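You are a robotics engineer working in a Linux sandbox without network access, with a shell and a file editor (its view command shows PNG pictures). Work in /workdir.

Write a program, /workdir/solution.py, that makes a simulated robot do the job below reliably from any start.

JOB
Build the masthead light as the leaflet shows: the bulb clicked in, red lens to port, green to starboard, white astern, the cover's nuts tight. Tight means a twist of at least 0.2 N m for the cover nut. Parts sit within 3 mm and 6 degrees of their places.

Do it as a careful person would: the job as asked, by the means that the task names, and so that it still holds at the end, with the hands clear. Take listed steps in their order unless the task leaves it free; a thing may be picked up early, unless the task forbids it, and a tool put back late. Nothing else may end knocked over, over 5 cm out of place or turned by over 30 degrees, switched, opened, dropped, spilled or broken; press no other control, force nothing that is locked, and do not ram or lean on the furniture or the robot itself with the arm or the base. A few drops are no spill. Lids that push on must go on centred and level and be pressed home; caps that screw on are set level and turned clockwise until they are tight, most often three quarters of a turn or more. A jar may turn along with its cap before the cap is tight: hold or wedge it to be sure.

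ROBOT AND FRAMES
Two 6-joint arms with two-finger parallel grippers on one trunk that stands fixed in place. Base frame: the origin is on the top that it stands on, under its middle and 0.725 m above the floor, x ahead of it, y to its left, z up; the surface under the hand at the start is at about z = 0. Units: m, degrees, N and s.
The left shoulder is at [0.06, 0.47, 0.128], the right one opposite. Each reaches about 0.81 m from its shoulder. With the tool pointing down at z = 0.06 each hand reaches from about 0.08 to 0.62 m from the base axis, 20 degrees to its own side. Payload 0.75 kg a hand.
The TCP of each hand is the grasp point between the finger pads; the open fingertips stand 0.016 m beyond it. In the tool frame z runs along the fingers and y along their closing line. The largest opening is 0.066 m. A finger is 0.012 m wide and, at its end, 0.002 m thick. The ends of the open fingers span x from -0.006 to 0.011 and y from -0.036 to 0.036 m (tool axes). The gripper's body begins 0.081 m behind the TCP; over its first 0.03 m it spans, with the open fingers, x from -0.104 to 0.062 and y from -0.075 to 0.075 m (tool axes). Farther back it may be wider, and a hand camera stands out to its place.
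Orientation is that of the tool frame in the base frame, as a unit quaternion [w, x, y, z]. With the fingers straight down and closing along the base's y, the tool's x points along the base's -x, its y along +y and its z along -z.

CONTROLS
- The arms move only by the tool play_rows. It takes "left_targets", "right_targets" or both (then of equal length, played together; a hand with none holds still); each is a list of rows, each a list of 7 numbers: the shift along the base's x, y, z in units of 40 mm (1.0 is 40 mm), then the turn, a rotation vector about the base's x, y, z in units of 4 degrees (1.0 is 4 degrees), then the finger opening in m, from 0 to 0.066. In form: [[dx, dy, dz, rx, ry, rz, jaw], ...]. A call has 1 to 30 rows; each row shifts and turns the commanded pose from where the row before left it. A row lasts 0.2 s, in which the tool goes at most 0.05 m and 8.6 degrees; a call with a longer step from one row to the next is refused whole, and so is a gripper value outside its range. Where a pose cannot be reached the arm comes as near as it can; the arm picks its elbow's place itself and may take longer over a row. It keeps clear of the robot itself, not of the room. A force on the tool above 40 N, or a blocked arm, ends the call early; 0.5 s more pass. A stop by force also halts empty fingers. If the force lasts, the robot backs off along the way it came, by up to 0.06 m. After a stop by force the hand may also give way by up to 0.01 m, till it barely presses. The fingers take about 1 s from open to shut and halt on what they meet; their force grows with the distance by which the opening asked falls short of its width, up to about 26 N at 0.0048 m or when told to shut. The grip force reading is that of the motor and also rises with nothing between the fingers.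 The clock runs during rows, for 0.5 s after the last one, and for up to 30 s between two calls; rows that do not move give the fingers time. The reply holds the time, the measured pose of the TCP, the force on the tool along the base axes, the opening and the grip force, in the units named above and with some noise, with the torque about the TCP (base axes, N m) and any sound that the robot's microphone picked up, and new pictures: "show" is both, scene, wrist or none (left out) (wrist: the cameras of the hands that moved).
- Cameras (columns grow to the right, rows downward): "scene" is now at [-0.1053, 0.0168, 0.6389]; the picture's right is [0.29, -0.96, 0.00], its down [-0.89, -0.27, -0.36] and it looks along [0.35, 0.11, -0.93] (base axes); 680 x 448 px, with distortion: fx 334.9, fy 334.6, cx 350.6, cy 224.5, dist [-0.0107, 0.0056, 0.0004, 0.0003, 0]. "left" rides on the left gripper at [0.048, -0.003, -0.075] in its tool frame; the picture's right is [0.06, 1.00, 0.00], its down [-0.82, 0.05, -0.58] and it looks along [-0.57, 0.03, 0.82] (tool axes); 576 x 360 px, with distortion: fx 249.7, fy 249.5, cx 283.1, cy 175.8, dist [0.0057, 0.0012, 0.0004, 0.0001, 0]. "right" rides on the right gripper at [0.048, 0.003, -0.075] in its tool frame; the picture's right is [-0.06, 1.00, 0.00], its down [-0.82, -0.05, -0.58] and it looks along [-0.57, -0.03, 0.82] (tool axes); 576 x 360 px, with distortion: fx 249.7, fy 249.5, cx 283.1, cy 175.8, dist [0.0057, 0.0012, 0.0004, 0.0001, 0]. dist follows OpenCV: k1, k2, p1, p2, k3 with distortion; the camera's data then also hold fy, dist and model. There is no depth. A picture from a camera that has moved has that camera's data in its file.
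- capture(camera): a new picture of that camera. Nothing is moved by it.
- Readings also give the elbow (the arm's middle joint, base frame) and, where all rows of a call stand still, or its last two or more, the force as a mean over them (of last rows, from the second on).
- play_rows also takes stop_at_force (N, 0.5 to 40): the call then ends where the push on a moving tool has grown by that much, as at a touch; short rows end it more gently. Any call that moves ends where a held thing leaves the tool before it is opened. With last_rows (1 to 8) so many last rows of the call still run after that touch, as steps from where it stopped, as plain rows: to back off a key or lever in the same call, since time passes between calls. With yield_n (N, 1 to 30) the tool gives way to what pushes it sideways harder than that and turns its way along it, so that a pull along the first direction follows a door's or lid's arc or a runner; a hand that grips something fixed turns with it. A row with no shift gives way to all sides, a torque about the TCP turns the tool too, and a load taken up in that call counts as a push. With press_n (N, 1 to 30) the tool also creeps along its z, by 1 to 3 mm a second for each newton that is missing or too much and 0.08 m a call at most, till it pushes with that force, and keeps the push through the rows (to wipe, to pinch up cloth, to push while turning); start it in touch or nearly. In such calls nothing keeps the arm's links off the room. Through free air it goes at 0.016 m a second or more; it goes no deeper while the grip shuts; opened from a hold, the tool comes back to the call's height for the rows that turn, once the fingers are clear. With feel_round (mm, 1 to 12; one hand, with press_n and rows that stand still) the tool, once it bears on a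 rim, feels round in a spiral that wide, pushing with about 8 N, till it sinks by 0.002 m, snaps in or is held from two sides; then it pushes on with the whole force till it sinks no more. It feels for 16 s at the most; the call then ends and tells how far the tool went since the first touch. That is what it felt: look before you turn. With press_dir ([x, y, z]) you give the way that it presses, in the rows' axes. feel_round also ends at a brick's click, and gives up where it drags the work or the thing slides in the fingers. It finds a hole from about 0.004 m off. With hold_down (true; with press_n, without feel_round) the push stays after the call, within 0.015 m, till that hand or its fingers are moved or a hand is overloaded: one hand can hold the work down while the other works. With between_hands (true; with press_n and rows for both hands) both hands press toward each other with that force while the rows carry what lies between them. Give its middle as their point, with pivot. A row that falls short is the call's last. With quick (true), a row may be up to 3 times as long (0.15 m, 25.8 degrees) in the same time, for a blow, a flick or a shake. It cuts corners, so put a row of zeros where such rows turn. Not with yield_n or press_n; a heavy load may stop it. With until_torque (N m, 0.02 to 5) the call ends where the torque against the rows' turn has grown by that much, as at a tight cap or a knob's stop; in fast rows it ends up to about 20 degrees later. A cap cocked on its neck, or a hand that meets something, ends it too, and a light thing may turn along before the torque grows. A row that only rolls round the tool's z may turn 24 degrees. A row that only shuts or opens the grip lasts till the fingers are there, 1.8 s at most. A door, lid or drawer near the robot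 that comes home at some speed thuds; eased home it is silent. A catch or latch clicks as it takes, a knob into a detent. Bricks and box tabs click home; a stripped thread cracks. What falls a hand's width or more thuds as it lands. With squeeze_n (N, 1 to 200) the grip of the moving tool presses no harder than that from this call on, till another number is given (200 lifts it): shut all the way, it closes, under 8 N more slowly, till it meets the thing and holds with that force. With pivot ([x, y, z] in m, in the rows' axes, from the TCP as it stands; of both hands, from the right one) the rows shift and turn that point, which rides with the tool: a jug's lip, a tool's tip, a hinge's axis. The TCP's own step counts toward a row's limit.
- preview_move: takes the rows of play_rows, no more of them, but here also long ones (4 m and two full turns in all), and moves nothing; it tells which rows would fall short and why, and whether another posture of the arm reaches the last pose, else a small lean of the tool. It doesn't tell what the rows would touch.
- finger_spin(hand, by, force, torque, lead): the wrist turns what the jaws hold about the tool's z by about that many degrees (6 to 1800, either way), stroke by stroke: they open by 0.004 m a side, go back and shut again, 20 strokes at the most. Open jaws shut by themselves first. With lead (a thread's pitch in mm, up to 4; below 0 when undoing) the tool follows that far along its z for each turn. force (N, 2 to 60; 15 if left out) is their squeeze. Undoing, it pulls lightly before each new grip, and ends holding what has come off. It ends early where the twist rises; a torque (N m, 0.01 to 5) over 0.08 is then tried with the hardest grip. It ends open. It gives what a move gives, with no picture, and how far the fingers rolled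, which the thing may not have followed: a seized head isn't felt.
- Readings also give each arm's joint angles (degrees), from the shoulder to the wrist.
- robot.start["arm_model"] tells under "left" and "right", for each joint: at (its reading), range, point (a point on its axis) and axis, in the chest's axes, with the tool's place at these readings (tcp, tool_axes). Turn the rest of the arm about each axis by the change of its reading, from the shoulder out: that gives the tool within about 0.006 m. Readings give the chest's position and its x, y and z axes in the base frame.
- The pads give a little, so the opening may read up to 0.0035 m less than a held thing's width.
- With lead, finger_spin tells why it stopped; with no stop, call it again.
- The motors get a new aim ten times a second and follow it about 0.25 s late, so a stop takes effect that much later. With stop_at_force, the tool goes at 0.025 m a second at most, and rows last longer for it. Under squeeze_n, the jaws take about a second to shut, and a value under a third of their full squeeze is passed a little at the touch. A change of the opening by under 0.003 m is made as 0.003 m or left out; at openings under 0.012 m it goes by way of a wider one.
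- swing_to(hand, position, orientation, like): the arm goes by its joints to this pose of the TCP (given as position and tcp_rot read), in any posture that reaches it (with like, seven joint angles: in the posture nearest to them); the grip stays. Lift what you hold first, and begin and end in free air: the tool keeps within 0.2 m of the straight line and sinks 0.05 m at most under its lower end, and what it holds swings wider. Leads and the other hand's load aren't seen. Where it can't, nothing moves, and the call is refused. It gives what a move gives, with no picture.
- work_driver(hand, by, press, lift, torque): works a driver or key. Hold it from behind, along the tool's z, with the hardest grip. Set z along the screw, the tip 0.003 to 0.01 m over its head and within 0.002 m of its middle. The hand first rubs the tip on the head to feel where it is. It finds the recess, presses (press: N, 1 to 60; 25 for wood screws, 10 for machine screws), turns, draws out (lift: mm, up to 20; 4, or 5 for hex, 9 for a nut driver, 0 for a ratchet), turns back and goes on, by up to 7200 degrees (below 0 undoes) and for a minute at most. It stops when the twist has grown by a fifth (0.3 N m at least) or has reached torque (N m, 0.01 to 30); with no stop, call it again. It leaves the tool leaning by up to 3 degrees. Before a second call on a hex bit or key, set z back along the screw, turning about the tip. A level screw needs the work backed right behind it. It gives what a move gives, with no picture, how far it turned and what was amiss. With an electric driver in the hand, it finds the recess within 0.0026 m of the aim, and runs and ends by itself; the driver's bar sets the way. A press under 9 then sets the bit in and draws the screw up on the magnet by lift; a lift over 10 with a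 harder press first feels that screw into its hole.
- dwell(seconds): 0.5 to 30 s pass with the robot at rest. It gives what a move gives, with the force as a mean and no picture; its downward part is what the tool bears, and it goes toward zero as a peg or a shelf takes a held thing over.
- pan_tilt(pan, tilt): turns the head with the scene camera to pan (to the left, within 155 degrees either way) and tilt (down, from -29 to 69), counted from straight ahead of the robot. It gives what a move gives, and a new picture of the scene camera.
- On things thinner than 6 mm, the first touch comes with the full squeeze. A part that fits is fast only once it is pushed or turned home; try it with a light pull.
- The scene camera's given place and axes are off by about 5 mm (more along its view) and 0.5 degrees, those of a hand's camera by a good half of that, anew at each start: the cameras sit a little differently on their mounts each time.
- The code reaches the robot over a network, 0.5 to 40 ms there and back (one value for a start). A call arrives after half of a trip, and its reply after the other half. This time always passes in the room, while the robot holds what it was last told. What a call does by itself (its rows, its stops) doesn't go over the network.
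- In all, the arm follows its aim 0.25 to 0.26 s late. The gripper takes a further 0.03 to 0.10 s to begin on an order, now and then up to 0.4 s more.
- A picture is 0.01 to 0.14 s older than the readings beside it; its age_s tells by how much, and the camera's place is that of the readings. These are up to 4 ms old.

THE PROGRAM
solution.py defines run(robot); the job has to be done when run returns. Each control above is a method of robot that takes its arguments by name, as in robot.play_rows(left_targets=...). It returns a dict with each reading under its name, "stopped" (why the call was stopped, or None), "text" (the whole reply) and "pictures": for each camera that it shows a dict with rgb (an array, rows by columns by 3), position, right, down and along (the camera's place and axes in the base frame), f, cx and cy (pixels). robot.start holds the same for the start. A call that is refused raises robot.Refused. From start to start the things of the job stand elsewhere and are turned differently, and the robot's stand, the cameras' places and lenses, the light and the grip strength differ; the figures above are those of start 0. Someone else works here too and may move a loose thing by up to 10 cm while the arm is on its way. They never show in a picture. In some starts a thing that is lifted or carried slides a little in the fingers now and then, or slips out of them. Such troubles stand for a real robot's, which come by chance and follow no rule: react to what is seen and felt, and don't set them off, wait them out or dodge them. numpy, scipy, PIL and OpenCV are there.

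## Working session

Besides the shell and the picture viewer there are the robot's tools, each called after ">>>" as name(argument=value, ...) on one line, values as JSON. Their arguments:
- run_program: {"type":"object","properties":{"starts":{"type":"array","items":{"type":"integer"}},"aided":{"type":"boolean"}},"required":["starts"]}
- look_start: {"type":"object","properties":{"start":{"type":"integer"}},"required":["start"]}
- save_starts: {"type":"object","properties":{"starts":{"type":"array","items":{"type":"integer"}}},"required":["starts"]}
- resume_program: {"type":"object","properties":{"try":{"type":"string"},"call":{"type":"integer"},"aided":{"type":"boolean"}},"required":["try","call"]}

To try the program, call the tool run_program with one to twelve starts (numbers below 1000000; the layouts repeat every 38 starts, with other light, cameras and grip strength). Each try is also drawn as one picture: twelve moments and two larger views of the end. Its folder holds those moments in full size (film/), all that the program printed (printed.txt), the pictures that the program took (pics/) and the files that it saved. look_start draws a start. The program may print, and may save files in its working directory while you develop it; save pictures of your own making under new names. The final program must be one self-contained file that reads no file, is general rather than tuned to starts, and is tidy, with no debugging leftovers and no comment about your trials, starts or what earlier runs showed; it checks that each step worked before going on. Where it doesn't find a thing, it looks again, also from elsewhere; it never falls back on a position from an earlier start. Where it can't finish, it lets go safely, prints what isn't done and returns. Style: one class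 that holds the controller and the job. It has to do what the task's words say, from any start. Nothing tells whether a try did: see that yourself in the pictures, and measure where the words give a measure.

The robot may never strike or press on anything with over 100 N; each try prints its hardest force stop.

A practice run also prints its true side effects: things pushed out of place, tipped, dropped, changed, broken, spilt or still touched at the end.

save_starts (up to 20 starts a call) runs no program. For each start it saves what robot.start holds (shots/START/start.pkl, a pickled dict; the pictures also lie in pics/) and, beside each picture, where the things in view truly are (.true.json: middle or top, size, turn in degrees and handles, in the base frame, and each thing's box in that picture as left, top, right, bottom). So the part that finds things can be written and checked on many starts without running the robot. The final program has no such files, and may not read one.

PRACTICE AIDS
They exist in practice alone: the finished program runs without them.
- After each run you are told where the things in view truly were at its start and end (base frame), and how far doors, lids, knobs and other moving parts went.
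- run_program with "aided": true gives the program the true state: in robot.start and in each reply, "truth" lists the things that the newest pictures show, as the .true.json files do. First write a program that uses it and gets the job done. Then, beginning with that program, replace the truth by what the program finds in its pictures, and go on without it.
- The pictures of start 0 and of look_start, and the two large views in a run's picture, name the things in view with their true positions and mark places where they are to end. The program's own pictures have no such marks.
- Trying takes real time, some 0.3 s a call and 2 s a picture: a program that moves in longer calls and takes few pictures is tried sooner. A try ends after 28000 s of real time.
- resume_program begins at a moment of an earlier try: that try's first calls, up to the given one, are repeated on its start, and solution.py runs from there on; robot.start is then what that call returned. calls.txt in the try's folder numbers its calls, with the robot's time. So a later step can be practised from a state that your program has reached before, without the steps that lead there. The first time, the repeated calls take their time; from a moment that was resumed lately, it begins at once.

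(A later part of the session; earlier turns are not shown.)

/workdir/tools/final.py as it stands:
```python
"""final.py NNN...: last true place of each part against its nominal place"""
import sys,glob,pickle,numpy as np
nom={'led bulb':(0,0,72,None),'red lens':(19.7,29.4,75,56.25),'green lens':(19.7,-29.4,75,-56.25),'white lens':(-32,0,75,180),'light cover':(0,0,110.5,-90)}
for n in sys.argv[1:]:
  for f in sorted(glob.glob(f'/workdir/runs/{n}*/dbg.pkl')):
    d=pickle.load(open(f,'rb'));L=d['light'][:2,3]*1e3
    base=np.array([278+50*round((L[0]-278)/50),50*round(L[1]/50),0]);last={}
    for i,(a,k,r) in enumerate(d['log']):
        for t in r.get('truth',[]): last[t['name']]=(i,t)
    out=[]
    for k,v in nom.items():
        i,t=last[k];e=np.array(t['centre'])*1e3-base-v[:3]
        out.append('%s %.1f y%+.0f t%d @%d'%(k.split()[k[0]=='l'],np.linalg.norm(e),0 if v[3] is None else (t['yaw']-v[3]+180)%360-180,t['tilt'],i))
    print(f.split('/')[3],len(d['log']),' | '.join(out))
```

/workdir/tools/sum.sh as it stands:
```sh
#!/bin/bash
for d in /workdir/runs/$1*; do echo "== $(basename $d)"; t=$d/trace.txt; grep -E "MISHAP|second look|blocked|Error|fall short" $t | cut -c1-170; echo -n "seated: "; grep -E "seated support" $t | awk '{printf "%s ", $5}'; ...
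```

```bash
cd /workdir; cat src/f_job.py
```

```text
# ------------------------------------------------------------------- the job

CRUISE = 0.19  # height of the TCP at which any load passes over the light
LOOK = 0.09    # least height of the TCP for a first look at a part
OPEN = 0.066
TIGHT = 0.2    # N m
STROKE = 150 * DEG  # the wrist turns a nut from minus this to plus this
SEARCH = np.array(list(product(range(-12, 13), repeat=2))) * 0.3 * MM  # where a seat may truly be


class MastheadLight:
    """The controller of both arms and the job. A mishap raises RuntimeError."""

    def __init__(self, robot):
        self.robot = robot
        self.arms = [make_arm("left"), make_arm("right")]
        self.reply, self.last_sound = {}, ""
        self.note(robot.start)
        for arm in self.arms:
            arm.told_camera = inv(forward(arm, arm.joints)) @ self.told_pose(robot.start["pictures"][arm.side])
            arm.camera, arm.command = arm.told_camera, forward(arm, arm.joints)
        self.head = np.eye(4)
        self.light = self.offered = None
        self.loose, self.fitted, self.phantoms = [], [], []
        self.backdrop = self.fixtures = self.hidden = None

    # Readings and pictures

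    def note(self, reply):
        self.reply, self.last_sound = reply, reply.get("heard") or self.last_sound
        for arm in self.arms:
            w, x, y, z = reply[arm.side + "_tcp_rot"]
            arm.joints = backward(arm, pose(Rotation.from_quat([x, y, z, w]).as_rotvec(),
                                            reply[arm.side + "_position"]))
            arm.width = reply[arm.side + "_grip_width"]

    @staticmethod
    def tool(arm):
        return true_pose(arm, arm.joints)

    @staticmethod
    def told_pose(shot):
        axes = np.array([shot["right"], shot["down"], shot["along"]]).T
        return pose(Rotation.from_matrix(axes).as_rotvec(), shot["position"])

    def capture(self, arm=None):
        """A picture from an arm's camera, or else from the scene camera."""
        camera = arm.side if arm else "scene"
        shot = self.robot.capture(camera=camera)["pictures"][camera]
        picture = Record(arm=arm, image=shot["rgb"].astype(np.float32) + 12, distortion=shot["dist"],
                         focal=np.array([shot["f"], shot["fy"]]), centre=np.array([shot["cx"], shot["cy"]]) - 0.5)
        picture.call = D.calls  #DBG
        if arm:
            picture.joints, picture.width = backward(arm, self.told_pose(shot) @ inv(arm.told_camera)), arm.width
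            picture.pose = true_pose(arm, picture.joints) @ arm.camera
        else:
            picture.pose = self.told_pose(shot) @ self.head
        D.pictures[D.calls] = picture; forget()  #DBG
        return picture

    # Motion

    def take_command(self, arm, rise=0.0):
        """Gives the hand a known command, from which the following rows count."""
        command = aim(arm, joints_for(arm, within_reach(arm, shift(z=rise) @ self.tool(arm), FULL_REACH)))
        x, y, z, w = Rotation.from_matrix(command[:3, :3]).as_quat()
        with suppress(self.robot.Refused):
            self.note(self.robot.swing_to(hand=arm.side, position=command[:3, 3].tolist(), orientation=[w, x, y, z],
                                          like=self.reply[arm.side + "_joint angles"]))
            arm.command = command

    @staticmethod
    def rows(arm, commands):
        return {arm.side + "_targets": [[*(difference(after, before) / ROW_UNITS).tolist(), arm.jaw]
                                        for before, after in zip([arm.command] + commands, commands)]}

    def play(self, arm, commands, **options):
        """Commands poses, one a row; tells whether all of them were played."""
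        for first in range(0, len(commands), 30):
            chunk = commands[first:first + 30]
            self.note(self.robot.play_rows(**self.rows(arm, chunk), **options))
            arm.command = chunk[-1]
            if self.reply["stopped"]:
                arm.command = forward(arm, arm.joints)
                return False
        return True

    def move(self, arm, goal, step=0.035, push=0.0, **options):
        """Moves in a straight line, aiming past the joints' sag and friction.

        push is a downward force in N.
        """
        start, first = self.tool(arm), arm.joints
        last = joints_for(arm, goal)
        change = last - first
        turn = max(abs(change[5] - change[0]) + abs(change[3]), norm(difference(goal, start)[3:]))
        count = int(max(norm(goal[:3, 3] - start[:3, 3]) / step, turn / (6.5 * DEG))) + 1
        reach = max(REACH, stretch(arm, goal), stretch(arm, start)) + 1e-4
        commands, before = [arm.command], first
        for share in np.arange(1, count + 1) / count:
            tool = true_pose(arm, first + share * change)
            tool[:3, 3] = start[:3, 3] + share * (goal[:3, 3] - start[:3, 3])
            joints = joints_for(arm, within_reach(arm, tool, reach))
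            way, before = np.clip((joints - before) * count / (0.08 * DEG), -1, 1), joints
            jump = difference(aim(arm, joints, way, push), commands[-1])
            pieces = int(max(norm(jump[:3]) / 0.048, norm(jump[3:]) / (8.3 * DEG))) + 1
            for _ in range(pieces):
                place = commands[-1][:3, 3]
                commands.append(shift(*place) @ nudge(jump / pieces) @ shift(*-place) @ commands[-1])
        if not self.play(arm, commands[1:] + commands[-1:], **options):
            raise RuntimeError(self.reply["stopped"])

    def trim(self, arm, goal, push=0.0):
        """Makes one small step toward a goal; returns by how much the joints missed it."""
        joints = arm.joints + correction(arm, goal)[0]
        self.move(arm, true_pose(arm, joints), push=push)
        return arm.joints - joints

    def settle(self, arm, goal, slack=1.3, step=0.035):
        """Moves to a pose in free air, to within slack times the tolerance, learning the joints' sag."""
        goal = within_reach(arm, goal, FULL_REACH)
        self.move(arm, goal, step)
        error, sag = arm.joints - joints_for(arm, goal), arm.sag
        misses = []  #DBG
        for attempt in range(9):
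            place = self.tool(arm)[:3, 3]
            misses.append(round(float(norm(place - goal[:3, 3]) / MM), 1))  #DBG
            arm.sag = np.clip(arm.sag + error * max(0.7 - 0.15 * attempt, 0.25), SAG - SAG_RANGE, SAG + SAG_RANGE)
            change, miss = correction(arm, goal)
            if miss < slack or not change.any():
                break
            error = self.trim(arm, goal)
            if norm(place - goal[:3, 3]) > (0.006 if attempt else 0.012) and norm(place - self.tool(arm)[:3, 3]) < MM:
                say('blocked', misses, difference(goal, self.tool(arm)) / UNIT)  #DBG
                arm.sag = sag
                arm.barred.append(goal)
                raise RuntimeError(f"something is in the {arm.side} hand's way")
        else:
            arm.sag = sag
        say('settle', misses, difference(goal, self.tool(arm)) / UNIT, 'sag', arm.sag[:3] / DEG)  #DBG

    def can_reach(self, arm, tool):
        """Asks the robot whether it would let the hand go to a pose."""
        self.make_room(arm)
        poses = [forward(arm, joints) for joints in np.linspace(arm.joints, joints_for(arm, tool), 10)[1:]]
        reply = self.robot.preview_move(**self.rows(arm, poses))
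        if reply.get(arm.side + " hand would fall short"): say(reply['text'][:300])  #DBG
        return "row 9" not in reply["text"]

    def set_jaw(self, arm, jaw):
        """Takes any push off the hand, so that it stays where it is, and moves the fingers."""
        self.move(arm, self.tool(arm))
        arm.jaw = jaw
        self.play(arm, [arm.command] * 3)

    @staticmethod
    def above(arm, tool, height):
        return within_reach(arm, shift(z=max(height - tool[2, 3], 0)) @ tool)

    def rise(self, arm, height=CRUISE):
        tool = self.tool(arm)
        if tool[2, 3] < height - 0.025:
            self.move(arm, within_reach(arm, shift(z=0.025) @ tool, FULL_REACH), 0.01)
            self.move(arm, self.above(arm, tool, height))

    def travel(self, arm, goal, height=CRUISE):
        """Goes up, across and down to a pose; the hand turns well clear of the post."""
        self.rise(arm, height)
        arm.sag = SAG
        over = self.above(arm, goal, height)
        for end in (self.tool(arm), over):
            if norm(end[:2, 3]) < 0.16:
                self.move(arm, within_reach(arm, shift(0.16 - end[0, 3]) @ end))
        self.move(arm, over)
        self.take_command(arm)
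        if goal[2, 3] < height:
            self.move(arm, within_reach(arm, goal))

    def park(self, arm):
        home = pointing_down(arm, (0.3, arm.shoulder[1, 3], 0.28))
        if norm(difference(home, self.tool(arm))[:3]) > 0.03:
            self.travel(arm, home)

    def make_room(self, arm=None):
        """Parks the arms, except for a given one."""
        for other in self.arms:
            if other is not arm:
                self.park(other)

    # Finding things

    def find_light(self):
        for pan, head_tilt in ((5, 63), (25, 55), (-20, 55)):
            self.note(self.robot.pan_tilt(pan=pan, tilt=head_tilt))
            found = detect(make_plan(self.capture()), LIGHT, 0.4)
            if found:
                return found[0]
        raise RuntimeError("the light's base is not in sight")

    def calibrate(self, arm, place):
        """Calibrates an arm with pictures from over a place and from nearer by."""
        scene = self.capture()
        scene_doubt = doubts(0.5, 0.05) if any(other.calibrated for other in self.arms) else doubts(7, 0.7)
        nearer = arm.shoulder[:2, 3] + arc(0.32, bearing_of(arm, place))[0]
        pictures = []
        self.set_jaw(arm, OPEN)
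        for twist in (0, 12, -12):
            views = [(nearer, 0.15, roll, lean)
                     for roll, lean in ((100, -22), (100, 18), (0, 18), (0, -22), (-100, -22), (-100, 18))]
            views += [(place, 0.17, roll, 0) for roll in range(-150, 151, 60)]
            for spot, height, roll, lean in views:
                goal = pointing_down(arm, (*spot, height), (roll + twist) * DEG, lean * DEG)
                self.travel(arm, goal, height if pictures else CRUISE)
                pictures.append(self.capture(arm))
            if calibrate(arm, pictures, scene, scene_doubt, self.light):
                arm.calibrated = True
                return pictures, scene
        raise RuntimeError(f"the {arm.side} arm could not be calibrated")

    def prepare(self):
        """Finds the light, chooses the arm that builds and measures the light with it."""
        for arm in self.arms:
            self.take_command(arm)
            self.park(arm)
        self.light = self.find_light()
        self.arms.sort(key=lambda arm: norm(self.light.spot - arm.shoulder[:2, 3]))
        told = self.told_pose(self.reply["pictures"]["scene"])
        pictures, scene = self.calibrate(self.arms[0], self.light.spot)
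        self.head = inv(told) @ scene.pose
        self.light = sightings(make_plan(scene), LIGHT, self.light.spot, 0.03)[0]
        self.light.pose, support = measure(pictures[-6:], LIGHT, self.light.pose, self.light.pose, doubts(3, 0))
        say('light', support, P(self.light.pose))  #DBG
        if support < 0.4:
            raise RuntimeError("the light's base could not be measured")

    def candidates(self, plan, kind):
        """Sightings of a kind of part, except on the leaflet or the robot; looks in vain count against them."""
        found = [part for part in detect(plan, kind, 0.45)
                 if self.backdrop.flat[from_point(*part.spot).argmin()] < 0.03]
        for part, other in product(found, self.phantoms):
            part.score -= 0.12 * (other.kind is kind and norm(other.first_seen - part.spot) < 0.01)
        return [part for part in found if part.score > 0.45 + 0.25 * ramp(norm(part.spot - self.light.spot), 0.4, 0.5)]

    def take_stock(self, picture):
        """Updates the loose parts from a picture; those that it cannot show are kept."""
        plan = make_plan(picture)
        if not picture.arm:
            self.backdrop = np.maximum(robot_heights(self.arms), leaflet_heights(plan, self.light))
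        fixtures = self.backdrop

        def hide(parts):
            for part in parts:
                plan.seen &= distance_to(silhouette(picture, part)) > CELL

        hide([self.light] + self.fitted)
        for kind in (COVER, RED, GREEN, BULB, WHITE, NUT):
            wanted = sum(step[0] is kind for step in STEPS[len(self.fitted):])
            found = self.candidates(plan, kind) if wanted else []
            found += [old for old in self.loose if old.kind is kind and plan.seen[silhouette(picture, old)].mean() < 0.9
                      and all(norm(old.spot - part.spot) > 0.02 for part in found)]
            found = sorted(found, key=lambda part: -part.score)
            if wanted: say('stock', kind.name, [(round(float(f.score), 2), round(tilt(f.rest) / DEG), (f.spot / MM).round().tolist()) for f in found])  #DBG
            self.loose = [part for part in self.loose if part.kind is not kind] + found[:wanted]
            hide(found[:wanted])
            if kind is GREEN or kind is WHITE:
                plan.seen &= fixtures == 0
                fixtures = np.maximum(fixtures, pot_heights(plan) if kind is GREEN else block_heights(plan))
                plan.seen &= distance_to(fixtures > 0) > 2 * CELL
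        if not picture.arm:
            self.fixtures, self.hidden = fixtures, ~plan.seen

    def count(self, kind):
        return sum(part.kind is kind and part.score > 0.56 for part in self.loose)

    def look_for(self, kinds):
        """Looks for parts with the scene camera and, while one is missing, with the hands."""
        self.make_room()
        self.take_stock(self.capture())
        spots = [*self.light.spot + ((0.11, 0.03), (0, -0.11), (-0.11, 0), (0, 0.12)),
                 (0.24, 0.46), (0.46, 0.42), (0.12, 0.22), (0.45, -0.16), (0.28, -0.3), (0.12, -0.18)]
        for spot, roll in product(spots, (-80, 80)):
            if all(self.count(kind) >= sum(other is kind for other in kinds) for kind in kinds):
                break
            self.take_stock(self.capture(self.hover(spot, 0.23, roll * DEG)))

    def hover(self, spot, height, roll=0.0):
        """Points the nearer hand at a spot, as steeply as it can, for a look; returns its arm."""
        arm = min(self.arms, key=lambda arm: norm(spot - arm.shoulder[:2, 3]))
        self.call_up(arm)
        for lean in np.arange(0, 60, 2) * DEG:
            tool = pointing_down(arm, (*spot, 0), roll, lean) @ shift(z=-height / np.cos(lean))
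            if np.allclose(tool, within_reach(arm, tool)):
                break
        arm.jaw = OPEN
        self.travel(arm, tool)
        return arm

    def call_up(self, arm):
        """Gets the other arm out of the way and this one calibrated."""
        self.make_room(arm)
        if not arm.calibrated:
< truncated lines 304-366 >
...hift(z=0.012) @ part.pose @ grasp, 4, 0.005)
        self.settle(arm, part.pose @ grasp, 2, 0.004)
        self.set_jaw(arm, 0.0)
        part.held, part.grasp = inv(self.tool(arm)) @ part.pose, grasp
        say('grip', arm.width, difference(part.held, inv(grasp)) / UNIT)  #DBG
        arm.load = part
        self.loose = [other for other in self.loose if other is not part]
        self.check_grip(arm, part.kind)
        self.look_at_load(arm, [doubts((1.2, 0.8, 0), 0), SWING_IN_GRIP] if part.kind.round else None)

    def check_grip(self, arm, kind):
        if not -0.0025 < arm.width - kind.width < 0.004:  # leaning fingers bridge a lens's curve and read more
            arm.barred.append(self.tool(arm))
            raise RuntimeError(f"the {kind.name} is not in the fingers")

    def look_at_load(self, arm, slides=None):
        """Measures how the part sits in the fingers, where it may have slid; tells whether it could."""
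        part, picture = arm.load, self.capture(arm)
        tool = picture.pose @ inv(arm.camera)
        fits = [measure([picture], part.kind, tool @ part.held, tool @ shift(z=0.008), doubt)
                for doubt in slides or part.kind.slides]
        where, support = fits[-1] if fits[-1][1] > fits[0][1] + 0.2 else fits[0]
        say('load support %.2f %.2f' % (fits[0][1], fits[-1][1]), difference(inv(tool) @ where, part.held) / UNIT, P(where), truth(Record(kind=part.kind, pose=where)))  #DBG
        if support > 0.45:
            part.held = inv(tool) @ where
        return support > 0.45

    def check_load(self, arm):
        """Makes sure that the part still sits well enough in the fingers to be fitted."""
        part = arm.load
        self.check_grip(arm, part.kind)
        if not self.look_at_load(arm):
            raise RuntimeError(f"the {part.kind.name} cannot be made out in the fingers")
        slide = difference(part.held @ part.grasp, np.eye(4))
        if np.any(abs(slide) > doubts((3.5 if part.kind is NUT else 9, 4, 16), (7, 7, 12))):
            raise RuntimeError(f"the {part.kind.name} has slid in the fingers")

    def release(self, arm, opening):
        """Opens the hand and keeps the fingers evenly clear of the part."""
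        tool = self.tool(arm)
        self.set_jaw(arm, opening)
        arm.load = None
        self.take_command(arm)
        with suppress(RuntimeError):
            self.settle(arm, tool, 4)

    def lower(self, arm, tool, height):
        """Lowers the load from a height over a pose till it bears on something; returns the height left."""
        for level in np.arange(height - 0.003, -0.009, -0.003):
            self.trim(arm, within_reach(arm, shift(z=level) @ tool, FULL_REACH))
            say('  lower', difference(self.tool(arm), tool) / UNIT, 'want %.1f' % (level / MM), self.reply[arm.side + '_ft_force'], self.reply.get('heard', ''))  #DBG
            height = self.tool(arm)[2, 3] - tool[2, 3]
            if height - level > (0.003 if self.reply[arm.side + "_ft_force"][2] > 8.5 else 0.007):
                break
        say('  bears', difference(self.tool(arm), tool)[:3] / MM, 'want %.1f' % (level / MM), self.reply[arm.side + '_ft_force'], truth(Record(kind=arm.load.kind, pose=tool)))  #DBG
        return height

    def put_down(self, arm, where):
        part = arm.load
        self.travel(arm, self.above(arm, where @ inv(part.held), LOOK))
        height = 0.008 if self.look_at_load(arm) else 0.03
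        tool = where @ inv(part.held)
        self.settle(arm, shift(z=height) @ tool, 3, 0.015)
        self.lower(arm, tool, height)
        self.release(arm, part.kind.opening)
        self.loose.append(resting(part.kind, where, part.score))
        self.offered, self.phantoms = None, []

    def clear_hand(self, arm):
        """Lifts a hand clear and sets aside whatever it still holds."""
        part = arm.load
        if part and (arm.width < 0.0015 or norm(difference(self.tool(arm) @ part.held, part.pose)[:3]) < 0.005):
            self.release(arm, part.kind.opening)
        self.rise(arm)
        if arm.load:
            obstacles, spots = self.surroundings(part)
            stops = np.array([part.pose] + [shift(*spot) @ about_z(yaw) @ part.rest
                                            for spot in spots for yaw in around(12)])
            self.put_down(arm, stops[grasp_costs(arm, part.kind, stops @ inv(part.held), obstacles).argmin()])

    # Fitting

    def takes_thread(self, arm):
        """Gives the held nut its first stroke; tells, by a light pull, whether it has taken hold."""
        if self.roll(arm, STROKE, until_torque=0.12):
            tool = self.tool(arm)
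            for lift in np.arange(0, 0.02, 0.002):
                self.move(arm, within_reach(arm, shift(z=lift) @ tool, FULL_REACH))
                say('  pull', lift, (self.tool(arm)[2, 3] - tool[2, 3]) / MM, self.reply[arm.side + '_ft_force'])  #DBG
                if self.reply[arm.side + "_ft_force"][2] < -12:
                    return True
                if self.tool(arm)[2, 3] > tool[2, 3] + 0.004:
                    break
        self.roll(arm, -STROKE)
        return False

    def insert(self, arm, seat):
        """Brings the load down into its seat; where it is stopped, it tries the next likeliest place."""
        part = arm.load
        over = seat @ shift(part.kind.berth, 0, 0.123 - seat[2, 3])
        self.travel(arm, self.above(arm, over @ inv(part.held), CRUISE))
        self.check_load(arm)
        self.settle(arm, over @ inv(part.held), 3, 0.015)
        chances = np.exp(-norm(SEARCH, axis=1) / (1.3 * MM))
        for _ in range(20):
            self.check_load(arm)
            tool = shift(*SEARCH[chances.argmax()]) @ seat @ inv(part.held)
            self.settle(arm, shift(z=part.kind.entry) @ tool, step=0.006)
            say('  entry', SEARCH[chances.argmax()] / MM, truth(Record(kind=part.kind, pose=seat)))  #DBG
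            entered = self.lower(arm, tool, part.kind.entry) < part.kind.inside
            if entered and (part.kind is not NUT or self.takes_thread(arm)):
                return
            touched = difference(self.tool(arm) @ part.held, seat)[:2]
            chances *= 1 - 0.75 * np.exp(-(norm(SEARCH - touched, axis=1) / MM) ** 2)
            self.move(arm, within_reach(arm, shift(z=0.004) @ self.tool(arm), FULL_REACH))
        raise RuntimeError(f"the {part.kind.name} does not go in")

    def press_home(self, arm):
        """Presses the load down harder and harder till it has clicked."""
        for force in range(8, 30, 3):
            self.move(arm, shift(z=-MM) @ self.tool(arm), push=force)
            say('  press', force, P(self.tool(arm) @ arm.load.held), self.reply[arm.side + '_ft_force'], self.reply.get('heard', ''))  #DBG
            if self.last_sound.endswith("snap"):
                return
        raise RuntimeError(f"the {arm.load.kind.name} does not click in")

    def roll(self, arm, angle, rate=23 * DEG, **options):
        """Turns the wrist to an angle, clockwise seen from above."""
        turn = angle - arm.signs[5] * arm.joints[5]
        shares = np.linspace(0, 1, int(abs(turn) / rate) + 2)[1:]
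        return self.play(arm, [arm.command @ about_z(share * turn) for share in np.r_[shares, 1]], **options)

    def regrip_nut(self, arm, place, roll):
        """Takes a fresh, centred grip on a nut on its stud, with the wrist at an angle."""
        self.set_jaw(arm, 0.034)
        arm.load = None
        self.take_command(arm)
        self.roll(arm, roll)
        self.settle(arm, pointing_down(arm, place + 0.0225 * UP, roll), 1.7)
        self.set_jaw(arm, 0.0)
        self.check_grip(arm, NUT)

    def run_down(self, arm, place):
        """Turns a started nut down its stud in long strokes till it bears on the cover."""
        for stroke in range(10):
            self.regrip_nut(arm, place + max(0.005 - stroke * STROKE / np.pi * MM, 0) * UP, -STROKE)
            if not self.roll(arm, STROKE, until_torque=0.08) and stroke > 3:
                say('  down after', stroke, arm.joints[5] / DEG)  #DBG
                return
        raise RuntimeError("the nut turns without taking hold")

    def tighten(self, seat):
        """Twists a nut, each time with a fresh grip, till it has twice withstood the torque."""
        arm, place, held = self.arms[0], (self.light.pose @ seat)[:3, 3], 0
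        arm.jaw = NUT.opening
        self.travel(arm, pointing_down(arm, place + 0.05 * UP))
        self.settle(arm, pointing_down(arm, place + 0.045 * UP), 3)
        for margin in [0.08] * 9 + [0.04] * 6:
            self.regrip_nut(arm, place, -15 * DEG)
            held += not self.roll(arm, 20 * DEG, 3 * DEG, until_torque=TIGHT + margin)
            say('  twist', held, '%.0f' % (arm.joints[5] / DEG), (self.tool(arm)[:3, 3] - place) / MM, self.reply[arm.side + '_grip_force'], (self.reply['stopped'] or '')[28:60])  #DBG
            if held == 2:
                break
        self.release(arm, NUT.opening)
        self.capture(arm); say('tight', held, truth(Record(kind=NUT, pose=shift(*place))))  #DBG
        return held > 0

    def fit_part(self, arm, seat):
        """Fits the part that a hand holds and lets go of it."""
        part, kind = arm.load, arm.load.kind
        if kind.round:
            aligned = pointing_down(arm, seat[:3, 3], -STROKE if kind is NUT else 0) @ part.held
            seat = shift(*seat[:3, 3]) @ about_z(np.arctan2(aligned[1, 0], aligned[0, 0]))
        self.offered, part.seat, part.home = part, seat, False
        if kind is not NUT or np.any(abs(difference(part.pose, seat)) > doubts((3, 3, 8), (5, 5, 180))):
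            self.insert(arm, seat)
        if kind is NUT:
            self.run_down(arm, seat[:3, 3])
        elif kind is BULB:
            self.press_home(arm)
        else:
            self.check_load(arm)
        part.home = True
        self.release(arm, kind.width + 0.018)

    def find_at_seat(self, arm, part):
        """Looks for a part that was last held on the way to its seat; returns its pose if it is there."""
        kind, seat = part.kind, part.seat
        arm.jaw = 0.05
        self.travel(arm, self.above(arm, seat @ part.grasp, 0.16), 0.16)
        pictures = [self.capture(arm)]
        where, support = measure(pictures, kind, seat, seat, doubts((2, 2, 0), 0))
        say('seated support %.2f' % support, difference(where, seat) / UNIT, truth(Record(kind=kind, pose=where)))  #DBG
        if part.home and support > 0.5 and norm(difference(where, seat)[:3]) < 0.0035:
            return seat
        for roll in (-90, 0, 90):
            self.travel(arm, pointing_down(arm, (*seat[:2, 3], 0.17), roll * DEG), 0.17)
            pictures.append(self.capture(arm))
        seated = measure(pictures, kind, seat, seat, doubts((1, 1, 0), 0))[1]
        where, support = measure(pictures, kind, shift(z=0.006) @ seat, seat, doubts(3, 4))
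        say('second look %.2f %.2f' % (seated, support), difference(where, seat) / UNIT)  #DBG
        if max(seated, support) < (0.3 if part.home else 0.45):
            return None
        raised = support > seated + 0.1 and where[2, 3] > seat[2, 3] + (0.006 if part.home and kind.round else 0.003)
        return where if raised else seat

    def check_seat(self, arm, part):
        """Tells whether a part sits fast in its seat; one that is there but loose or askew is fitted anew."""
        part.pose = self.find_at_seat(arm, part)
        self.offered = None
        if part.home and part.pose is part.seat:
            self.fitted.append(part)
            return True
        if part.pose is not None:
            arm.jaw = part.kind.width + 0.018
            self.travel(arm, shift(z=0.03) @ part.pose @ part.grasp)
            self.settle(arm, shift(z=0.027) @ part.pose @ part.grasp, 3)
            self.grip(arm, part, part.grasp)
            self.fit_part(arm, part.seat)
        return False

    def hemmed_in(self):
        """The loose parts that will be hard to grip once the light is built."""
        built = [Record(kind=kind, pose=self.light.pose @ seat) for kind, seat in STEPS]
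        now, then = (widened(with_parts(self.fixtures, [self.light] + parts)) for parts in (self.fitted, built))

        def cost(part, obstacles):
            return min(grasp_costs(arm, part.kind, part.pose @ part.kind.grasps, obstacles).min() for arm in self.arms)

        return [part for part in self.loose if part.score > 0.56 and cost(part, then) > cost(part, now) + 2.5]

    def try_step(self, kind, seat):
        """Makes one trip with one part, or checks the part that was fitted; tells whether the step is done."""
        if self.offered:
            return self.check_seat(self.arms[0], self.offered)
        seat = self.light.pose @ seat
        self.look_for([kind] if self.fitted else [kind for kind, _ in STEPS])
        for part in self.hemmed_in():
            if part.kind is not kind:
                own_seat = next(place for other, place in STEPS if other is part.kind)
                leg = self.pick([part], self.light.pose @ own_seat, direct=False)
                break
        else:
            parts = [part for part in self.loose if part.kind is kind]
            if not parts:
                self.phantoms.clear()
                raise RuntimeError(f"no {kind.name} is in sight")
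            leg = self.pick(parts, seat)
        if leg.stop is None:
            self.fit_part(leg.arm, seat)
        else:
            self.put_down(leg.arm, leg.stop)
        return False

    def persist(self, what, attempt, *arguments):
        """Repeats an attempt, with free hands each time, till it succeeds."""
        setbacks = Counter()
        for _ in range(24):
            try:
                for arm in self.arms:
                    self.clear_hand(arm)
                if attempt(*arguments):
                    return
            except RuntimeError as mishap:
                print(f"Trying to {what}: {mishap}.")
                mishaps(mishap)  #DBG
                setbacks[str(mishap)] += 1
                if max(setbacks.values()) == 6:
                    break
        raise RuntimeError(f"could not {what}")

    def run(self):
        to_do = [(f"fit the {kind.name}", self.try_step, kind, seat) for kind, seat in STEPS]
        # Twice round the nuts, since tightening one can ease the others.
        to_do += 2 * [("tighten a nut", self.tighten, seat) for kind, seat in STEPS if kind is NUT]
        try:
            self.prepare()
            while to_do:
                self.persist(*to_do[0])
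                to_do.pop(0)
            print("The masthead light is built.")
        except (RuntimeError, self.robot.Refused) as reason:
            print(f"Stopped: {reason}. Not done:", ", ".join(task[0] for task in to_do))
        for arm in self.arms:
            with suppress(RuntimeError):
                self.clear_hand(arm)
            with suppress(RuntimeError):
                self.park(arm)


def run(robot):
    MastheadLight(robot).run()
```

>>> run_program(starts=[148,151,152,153,154,155,156,157], aided=true)

```text
start 148: the program ran to its end; ended at 1393 s after 1017 calls; force stops 0; side effects: none; picture: runs/042_start148/film.png
truly, at the start (base frame, m): red lens middle [0.228, 0.258, 0.025], turned -153.0 degrees; green lens middle [0.416, 0.276, 0.025], turned 85.0 degrees; white lens middle [0.182, -0.013, 0.025], turned -110.0 degrees; light cover middle [0.135, 0.118, 0.01], turned 6.0 degrees; led bulb middle [0.452, 0.075, 0.022], turned -35.0 degrees; cover nut middle [0.324, -0.173, 0.012], turned 125.0 degrees; cover nut middle [0.432, -0.033, 0.012], turned 115.0 degrees; cover nut middle [0.414, -0.137, 0.012], turned 151.0 degrees; bulb block middle [0.378, 0.37, 0.007], turned -90.0 degrees; leaflet middle [0.593, 0.102, 0.133], turned -90.0 degrees
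truly, at the end (base frame, m): white lens middle [0.297, 0.05, 0.075], turned 180.0 degrees; light cover middle [0.329, 0.049, 0.11], turned -90.0 degrees; cover nut middle [0.371, 0.05, 0.118], turned 74.0 degrees; cover nut middle [0.312, 0.011, 0.118], turned 119.0 degrees; cover nut middle [0.312, 0.089, 0.118], turned 95.0 degrees; liner cup middle [0.248, -0.47, 0.033], turned -90.0 degrees; bulb block middle [0.378, 0.37, 0.007], turned -90.0 degrees; catch pot middle [0.328, -0.63, 0.043], turned -90.0 degrees; leaflet middle [0.595, -0.67, 0.133], turned -90.0 degrees
Trying to fit the cover: the cover is not where it was seen.
The masthead light is built.

start 151: the program ran to its end; ended at 1378 s after 996 calls; force stops 0; side effects: none; picture: runs/042_start151/film.png
truly, at the start (base frame, m): red lens middle [0.189, 0.399, 0.025], turned 96.0 degrees; green lens middle [0.362, 0.293, 0.025], turned 158.0 degrees; white lens middle [0.497, 0.085, 0.025], turned 31.0 degrees; light cover middle [0.152, 0.077, 0.01], turned 34.0 degrees; led bulb middle [0.334, 0.196, 0.022], turned 38.0 degrees; cover nut middle [0.417, 0.268, 0.012], turned -20.0 degrees; cover nut middle [0.429, 0.005, 0.012], turned -165.0 degrees; cover nut middle [0.319, -0.091, 0.012], turned -10.0 degrees; liner cup middle [0.298, -0.42, 0.033], turned -90.0 degrees; bulb block middle [0.428, 0.42, 0.007], turned -90.0 degrees; catch pot middle [0.378, -0.58, 0.043], turned -90.0 degrees; leaflet middle [0.651, 0.159, 0.133], turned -91.0 degrees; leaflet middle [0.645, -0.62, 0.133], turned -90.0 degrees; rim seal middle [0.298, -0.78, 0.007], turned -90.0 degrees
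truly, at the end (base frame, m): white lens middle [0.346, 0.098, 0.075], turned -180.0 degrees; light cover middle [0.379, 0.099, 0.11], turned -90.0 degrees; cover nut middle [0.421, 0.1, 0.118], turned -134.0 degrees; cover nut middle [0.362, 0.139, 0.118], turned 122.0 degrees; cover nut middle [0.362, 0.061, 0.118], turned -85.0 degrees; liner cup middle [0.298, -0.42, 0.033], turned -90.0 degrees; catch pot middle [0.378, -0.58, 0.043], turned -90.0 degrees; bulb block middle [0.428, 0.42, 0.007], turned -90.0 degrees; rim seal middle [0.298, -0.78, 0.007], turned -90.0 degrees; leaflet middle [0.645, -0.62, 0.133], turned -90.0 degrees; pot lid middle [0.463, -0.78, 0.017], turned -90.0 degrees
The masthead light is built.

start 152: the program ran to its end; ended at 1365 s after 1014 calls; force stops 0; side effects: none; picture: runs/042_start152/film.png
truly, at the start (base frame, m): red lens middle [0.094, 0.069, 0.025], turned 27.0 degrees; green lens middle [0.064, 0.22, 0.025], turned 53.0 degrees; white lens middle [0.244, 0.399, 0.025], turned 102.0 degrees; light cover middle [0.406, -0.097, 0.01], turned -91.0 degrees; led bulb middle [0.242, 0.307, 0.022], turned 91.0 degrees; cover nut middle [0.242, -0.129, 0.012], turned -42.0 degrees; cover nut middle [0.197, -0.256, 0.012], turned -164.0 degrees; cover nut middle [0.258, -0.065, 0.012], turned 110.0 degrees; bulb block middle [0.328, 0.42, 0.007], turned -90.0 degrees; leaflet middle [0.545, -0.62, 0.133], turned -90.0 degrees; catch pot middle [0.278, -0.58, 0.043], turned -90.0 degrees; leaflet middle [0.495, 0.232, 0.133], turned -90.0 degrees; liner cup middle [0.198, -0.42, 0.033], turned -90.0 degrees; pot lid middle [0.363, -0.78, 0.017], turned -90.0 degrees
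truly, at the end (base frame, m): white lens middle [0.247, 0.1, 0.075], turned 180.0 degrees; light cover middle [0.277, 0.1, 0.11], turned -90.0 degrees; cover nut middle [0.262, 0.061, 0.118], turned -99.0 degrees; cover nut middle [0.262, 0.139, 0.118], turned 144.0 degrees; cover nut middle [0.32, 0.1, 0.118], turned 36.0 degrees; liner cup middle [0.198, -0.42, 0.033], turned -90.0 degrees; bulb block middle [0.328, 0.42, 0.007], turned -90.0 degrees; catch pot middle [0.278, -0.58, 0.043], turned -90.0 degrees; leaflet middle [0.545, -0.62, 0.133], turned -90.0 degrees; leaflet middle [0.495, 0.232, 0.133], turned -90.0 degrees; pot lid middle [0.363, -0.78, 0.017], turned -90.0 degrees; rim seal middle [0.198, -0.78, 0.007], turned -90.0 degrees
Trying to fit the cover: the cover is not where it was seen.
Trying to fit the cover: stopped in row 5 (left hand): the held thing left the tool; the commanded pose is now the measured one.
The masthead light is built.

start 153: the program ran to its end; ended at 1447 s after 1009 calls; force stops 0; side effects: none; picture: runs/042_start153/film.png
truly, at the start (base frame, m): red lens middle [0.238, 0.504, 0.025], turned 73.0 degrees; green lens middle [0.477, 0.24, 0.025], turned 87.0 degrees; white lens middle [0.349, 0.253, 0.025], turned -180.0 degrees; light cover middle [0.45, -0.134, 0.01], turned 20.0 degrees; led bulb middle [0.452, 0.286, 0.022], turned 39.0 degrees; cover nut middle [0.219, 0.124, 0.012], turned -40.0 degrees; cover nut middle [0.179, -0.078, 0.012], turned 145.0 degrees; cover nut middle [0.192, 0.075, 0.012], turned -88.0 degrees; liner cup middle [0.298, -0.42, 0.033], turned -90.0 degrees; catch pot middle [0.378, -0.58, 0.043], turned -90.0 degrees; bulb block middle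 [0.428, 0.42, 0.007], turned -90.0 degrees; leaflet middle [0.645, -0.62, 0.133], turned -90.0 degrees; rim seal middle [0.298, -0.78, 0.007], turned -90.0 degrees
truly, at the end (base frame, m): white lens middle [0.346, 0.099, 0.075], turned -180.0 degrees; light cover middle [0.379, 0.1, 0.11], turned -90.0 degrees; cover nut middle [0.362, 0.139, 0.118], turned 11.0 degrees; cover nut middle [0.421, 0.1, 0.118], turned 74.0 degrees; cover nut middle [0.362, 0.061, 0.118], turned 133.0 degrees; liner cup middle [0.298, -0.42, 0.033], turned -90.0 degrees; catch pot middle [0.378, -0.58, 0.043], turned -90.0 degrees; bulb block middle [0.428, 0.42, 0.007], turned -90.0 degrees; leaflet middle [0.645, -0.62, 0.133], turned -90.0 degrees; rim seal middle [0.298, -0.78, 0.007], turned -90.0 degrees; pot lid middle [0.463, -0.78, 0.017], turned -90.0 degrees
Trying to fit the nut: the nut is not where it was seen.
Trying to fit the nut: stopped in row 6 (left hand): the held thing left the tool; the commanded pose is now the measured one.
The masthead light is built.

start 154: the program ran to its end; ended at 1431 s after 1036 calls; force stops 0; side effects: none; picture: runs/042_start154/film.png
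truly, at the start (base frame, m): red lens middle [0.406, 0.222, 0.025], turned -125.0 degrees; green lens middle [0.31, 0.424, 0.025], turned -20.0 degrees; white lens middle [0.171, 0.27, 0.025], turned 157.0 degrees; light cover middle [0.43, -0.157, 0.01], turned 30.0 degrees; led bulb middle [0.145, 0.027, 0.022], turned -95.0 degrees; cover nut middle [0.131, -0.161, 0.012], turned -81.0 degrees; cover nut middle [0.14, 0.098, 0.012], turned 169.0 degrees; cover nut middle [0.444, -0.023, 0.012], turned 121.0 degrees; liner cup middle [0.248, -0.47, 0.033], turned -90.0 degrees; catch pot middle [0.328, -0.63, 0.043], turned -90.0 degrees; bulb block middle [0.378, 0.37, 0.007], turned -90.0 degrees; leaflet middle [0.595, -0.67, 0.133], turned -90.0 degrees
truly, at the end (base frame, m): red lens middle [0.349, 0.079, 0.075], turned 56.0 degrees; white lens middle [0.296, 0.049, 0.075], turned -180.0 degrees; light cover middle [0.328, 0.049, 0.11], turned -90.0 degrees; cover nut middle [0.312, 0.011, 0.118], turned -168.0 degrees; cover nut middle [0.371, 0.05, 0.118], turned 93.0 degrees; cover nut middle [0.312, 0.089, 0.118], turned 44.0 degrees; liner cup middle [0.248, -0.47, 0.033], turned -90.0 degrees; bulb block middle [0.378, 0.37, 0.007], turned -90.0 degrees; catch pot middle [0.328, -0.63, 0.043], turned -90.0 degrees; leaflet middle [0.595, -0.67, 0.133], turned -90.0 degrees; leaflet middle [0.574, 0.183, 0.133], turned -90.0 degrees
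The masthead light is built.

start 155: the program ran to its end; ended at 1264 s after 926 calls; force stops 0; side effects: none; picture: runs/042_start155/film.png
truly, at the start (base frame, m): red lens middle [0.171, 0.119, 0.025], turned -97.0 degrees; green lens middle [0.293, 0.245, 0.025], turned 141.0 degrees; white lens middle [0.441, 0.241, 0.025], turned -30.0 degrees; light cover middle [0.445, -0.156, 0.01], turned -26.0 degrees; led bulb middle [0.25, 0.176, 0.022], turned 25.0 degrees; cover nut middle [0.258, 0.118, 0.012], turned 86.0 degrees; cover nut middle [0.331, -0.193, 0.012], turned -2.0 degrees; cover nut middle [0.318, -0.046, 0.012], turned 56.0 degrees; liner cup middle [0.298, -0.42, 0.033], turned -90.0 degrees; bulb block middle [0.428, 0.42, 0.007], turned -90.0 degrees; catch pot middle [0.378, -0.58, 0.043], turned -90.0 degrees; leaflet middle [0.644, 0.114, 0.133], turned -92.0 degrees; leaflet middle [0.645, -0.62, 0.133], turned -90.0 degrees; rim seal middle [0.298, -0.78, 0.007], turned -90.0 degrees
truly, at the end (base frame, m): white lens middle [0.345, 0.1, 0.075], turned 180.0 degrees; light cover middle [0.378, 0.1, 0.11], turned -90.0 degrees; cover nut middle [0.362, 0.061, 0.118], turned -26.0 degrees; cover nut middle [0.362, 0.139, 0.118], turned 162.0 degrees; cover nut middle [0.42, 0.1, 0.118], turned -32.0 degrees; liner cup middle [0.298, -0.42, 0.033], turned -90.0 degrees; catch pot middle [0.378, -0.58, 0.043], turned -90.0 degrees; bulb block middle [0.428, 0.42, 0.007], turned -90.0 degrees; rim seal middle [0.298, -0.78, 0.007], turned -90.0 degrees; leaflet middle [0.645, -0.62, 0.133], turned -90.0 degrees; pot lid middle [0.463, -0.78, 0.017], turned -90.0 degrees
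The masthead light is built.

start 156: the program ran to its end; ended at 1382 s after 1032 calls; force stops 0; side effects: none; picture: runs/042_start156/film.png
truly, at the start (base frame, m): red lens middle [0.232, 0.237, 0.025], turned -75.0 degrees; green lens middle [0.329, 0.234, 0.025], turned 56.0 degrees; white lens middle [0.202, 0.104, 0.025], turned -81.0 degrees; light cover middle [0.158, -0.127, 0.01], turned 92.0 degrees; led bulb middle [0.404, 0.194, 0.022], turned -88.0 degrees; cover nut middle [0.197, 0.184, 0.012], turned 68.0 degrees; cover nut middle [0.191, 0.009, 0.012], turned 37.0 degrees; cover nut middle [0.307, -0.154, 0.012], turned 123.0 degrees; liner cup middle [0.248, -0.47, 0.033], turned -90.0 degrees; catch pot middle [0.328, -0.63, 0.043], turned -90.0 degrees; bulb block middle [0.378, 0.37, 0.007], turned -90.0 degrees; leaflet middle [0.595, -0.67, 0.133], turned -90.0 degrees
truly, at the end (base frame, m): red lens middle [0.348, 0.079, 0.075], turned 57.0 degrees; white lens middle [0.296, 0.048, 0.075], turned -179.0 degrees; light cover middle [0.328, 0.049, 0.11], turned -90.0 degrees; cover nut middle [0.312, 0.011, 0.118], turned -34.0 degrees; cover nut middle [0.371, 0.05, 0.118], turned 5.0 degrees; cover nut middle [0.312, 0.089, 0.118], turned 82.0 degrees; liner cup middle [0.248, -0.47, 0.033], turned -90.0 degrees; bulb block middle [0.378, 0.37, 0.007], turned -90.0 degrees; catch pot middle [0.328, -0.63, 0.043], turned -90.0 degrees; leaflet middle [0.595, -0.67, 0.133], turned -90.0 degrees
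The masthead light is built.

start 157: the program ran to its end; ended at 1642 s after 1209 calls; force stops 0; side effects: none; picture: runs/042_start157/film.png
truly, at the start (base frame, m): red lens middle [0.268, 0.363, 0.025], turned 96.0 degrees; green lens middle [0.382, 0.21, 0.025], turned -115.0 degrees; white lens middle [0.373, 0.294, 0.025], turned 129.0 degrees; light cover middle [0.184, 0.127, 0.01], turned 20.0 degrees; led bulb middle [0.217, 0.245, 0.022], turned -109.0 degrees; cover nut middle [0.488, -0.121, 0.012], turned 147.0 degrees; cover nut middle [0.3, -0.122, 0.012], turned 124.0 degrees; cover nut middle [0.232, -0.059, 0.012], turned -79.0 degrees; liner cup middle [0.298, -0.42, 0.033], turned -90.0 degrees; bulb block middle [0.428, 0.42, 0.007], turned -90.0 degrees; catch pot middle [0.378, -0.58, 0.043], turned -90.0 degrees; leaflet middle [0.645, -0.62, 0.133], turned -90.0 degrees; rim seal middle [0.298, -0.78, 0.007], turned -90.0 degrees
truly, at the end (base frame, m): white lens middle [0.347, 0.1, 0.075], turned 180.0 degrees; light cover middle [0.378, 0.1, 0.11], turned -91.0 degrees; cover nut middle [0.362, 0.139, 0.118], turned 119.0 degrees; cover nut middle [0.362, 0.061, 0.118], turned -119.0 degrees; cover nut middle [0.42, 0.1, 0.118], turned -139.0 degrees; liner cup middle [0.298, -0.42, 0.033], turned -90.0 degrees; catch pot middle [0.378, -0.58, 0.043], turned -90.0 degrees; bulb block middle [0.428, 0.42, 0.007], turned -90.0 degrees; rim seal middle [0.298, -0.78, 0.007], turned -90.0 degrees; leaflet middle [0.645, -0.62, 0.133], turned -90.0 degrees; pot lid middle [0.463, -0.78, 0.017], turned -90.0 degrees
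Trying to fit the white lens: something is in the left hand's way.
The masthead light is built.
```

```bash
cd /workdir; python tools/final.py 042; tools/sum.sh 042 | grep -v "fall short" | cut -c1-220 | head -80
```

```text
042_start148 1017 bulb 0.0 y+0 t0 @343 | red 1.4 y-0 t0 @925 | green 1.4 y+0 t0 @647 | white 1.0 y+0 t0 @1016 | cover 1.5 y+0 t0 @1016
042_start151 996 bulb 0.0 y+0 t0 @516 | red 1.4 y-1 t0 @369 | green 1.4 y+0 t0 @679 | white 2.0 y+0 t0 @995 | cover 1.5 y+0 t0 @995
042_start152 1014 bulb 0.0 y+0 t0 @527 | red 1.4 y-0 t0 @408 | green 1.6 y+1 t0 @527 | white 1.0 y+0 t0 @1013 | cover 1.1 y+0 t0 @1013
042_start153 1009 bulb 0.0 y+0 t0 @387 | red 1.4 y-0 t0 @387 | green 1.4 y+0 t0 @618 | white 1.0 y+0 t0 @1008 | cover 1.1 y+0 t0 @1008
042_start154 1036 bulb 0.0 y+0 t0 @529 | red 1.4 y-0 t0 @1035 | green 0.7 y-1 t0 @675 | white 1.0 y+0 t0 @1035 | cover 1.1 y+0 t0 @1035
042_start155 926 bulb 0.0 y+0 t0 @369 | red 0.8 y+1 t0 @369 | green 1.4 y+0 t0 @369 | white 1.0 y+0 t0 @925 | cover 0.5 y+0 t0 @925
042_start156 1032 bulb 0.0 y+0 t0 @579 | red 0.5 y+1 t0 @1031 | green 1.6 y+0 t0 @688 | white 2.0 y+1 t0 @1031 | cover 1.1 y+0 t0 @1031
042_start157 1209 bulb 0.0 y+0 t0 @717 | red 1.4 y-1 t0 @556 | green 1.4 y+1 t0 @717 | white 1.0 y+0 t0 @1208 | cover 0.5 y-1 t0 @1208
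== 042_start148
 102   149 second look 0.43 0.56 [-0.3   0.68  3.1   0.83 -0.08 -0.26]
 261   371 MISHAP the cover is not where it was seen []
seated: 0.45 0.73 0.66 0.56 0.92 0.90 0.80 0.90  tight: 2 2 2 2 2 2  entries: 8  legs: 11  min inspect: 0.15 cover 0.52 white lens 
== 042_start151
seated: 0.52 0.70 0.82 0.60 0.89 0.81 0.80 0.83  tight: 2 2 2 2 2 2  entries: 8  legs: 11  min inspect: 0.55 white lens 0.57 white lens 
== 042_start152
 283   376 MISHAP the cover is not where it was seen []
 340   461 MISHAP stopped in row 5 (left hand): the held thing left the tool; the commanded pose is now the measured one []
 359   488 second look 0.26 0.30 [-0.03 -0.56 -3.38  1.79  1.   -0.22]
seated: 0.56 0.73 0.88 0.63 0.25 0.79 0.90 0.90 0.94  tight: 2 2 2 2 2 2  entries: 8  legs: 12  min inspect: 0.13 cover 0.65 white lens 
== 042_start153
 513   720 MISHAP the nut is not where it was seen []
 641   941 MISHAP stopped in row 6 (left hand): the held thing left the tool; the commanded pose is now the measured one [('cover nut', [0.153, 0.074, 0.011], 17.0, 65)]
 657   964 second look 0.07 0.13 [ 0.31  1.76  4.93 -3.75  0.3  -0.84]
seated: 0.57 0.71 0.81 0.57 0.81 0.91 0.85 0.14 0.90  tight: 2 2 2 2 2 2  entries: 9  legs: 11  min inspect: 0.01 nut 0.64 nut 
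== 042_start154
seated: 0.53 0.69 0.83 0.64 0.88 0.87 0.86 0.93  tight: 2 2 2 2 2 2  entries: 8  legs: 12  min inspect: 0.62 bulb 0.62 white lens 
== 042_start155
seated: 0.60 0.70 0.87 0.60 0.89 0.88 0.87 0.87  tight: 2 2 2 2 2 2  entries: 8  legs: 10  min inspect: 0.57 green lens 0.61 green lens 
== 042_start156
seated: 0.50 0.70 0.79 0.54 0.86 0.88 0.87 0.90  tight: 2 2 2 2 2 2  entries: 17  legs: 10  min inspect: 0.58 white lens 0.59 white lens 
== 042_start157
 115   160 second look 0.39 0.54 [-0.96 -0.56  2.91 -0.99  1.02 -1.42]
 360   469 blocked [5.6, 6.3] [ 4.38  4.28 -0.3   0.26  0.59  0.95]
 360   469 MISHAP something is in the left hand's way []
seated: 0.49 0.74 0.80 0.59 0.84 0.82 0.80 0.78  tight: 2 2 2 2 2 2  entries: 20  legs: 12  min inspect: 0.49 bulb 0.53 white lens 
```

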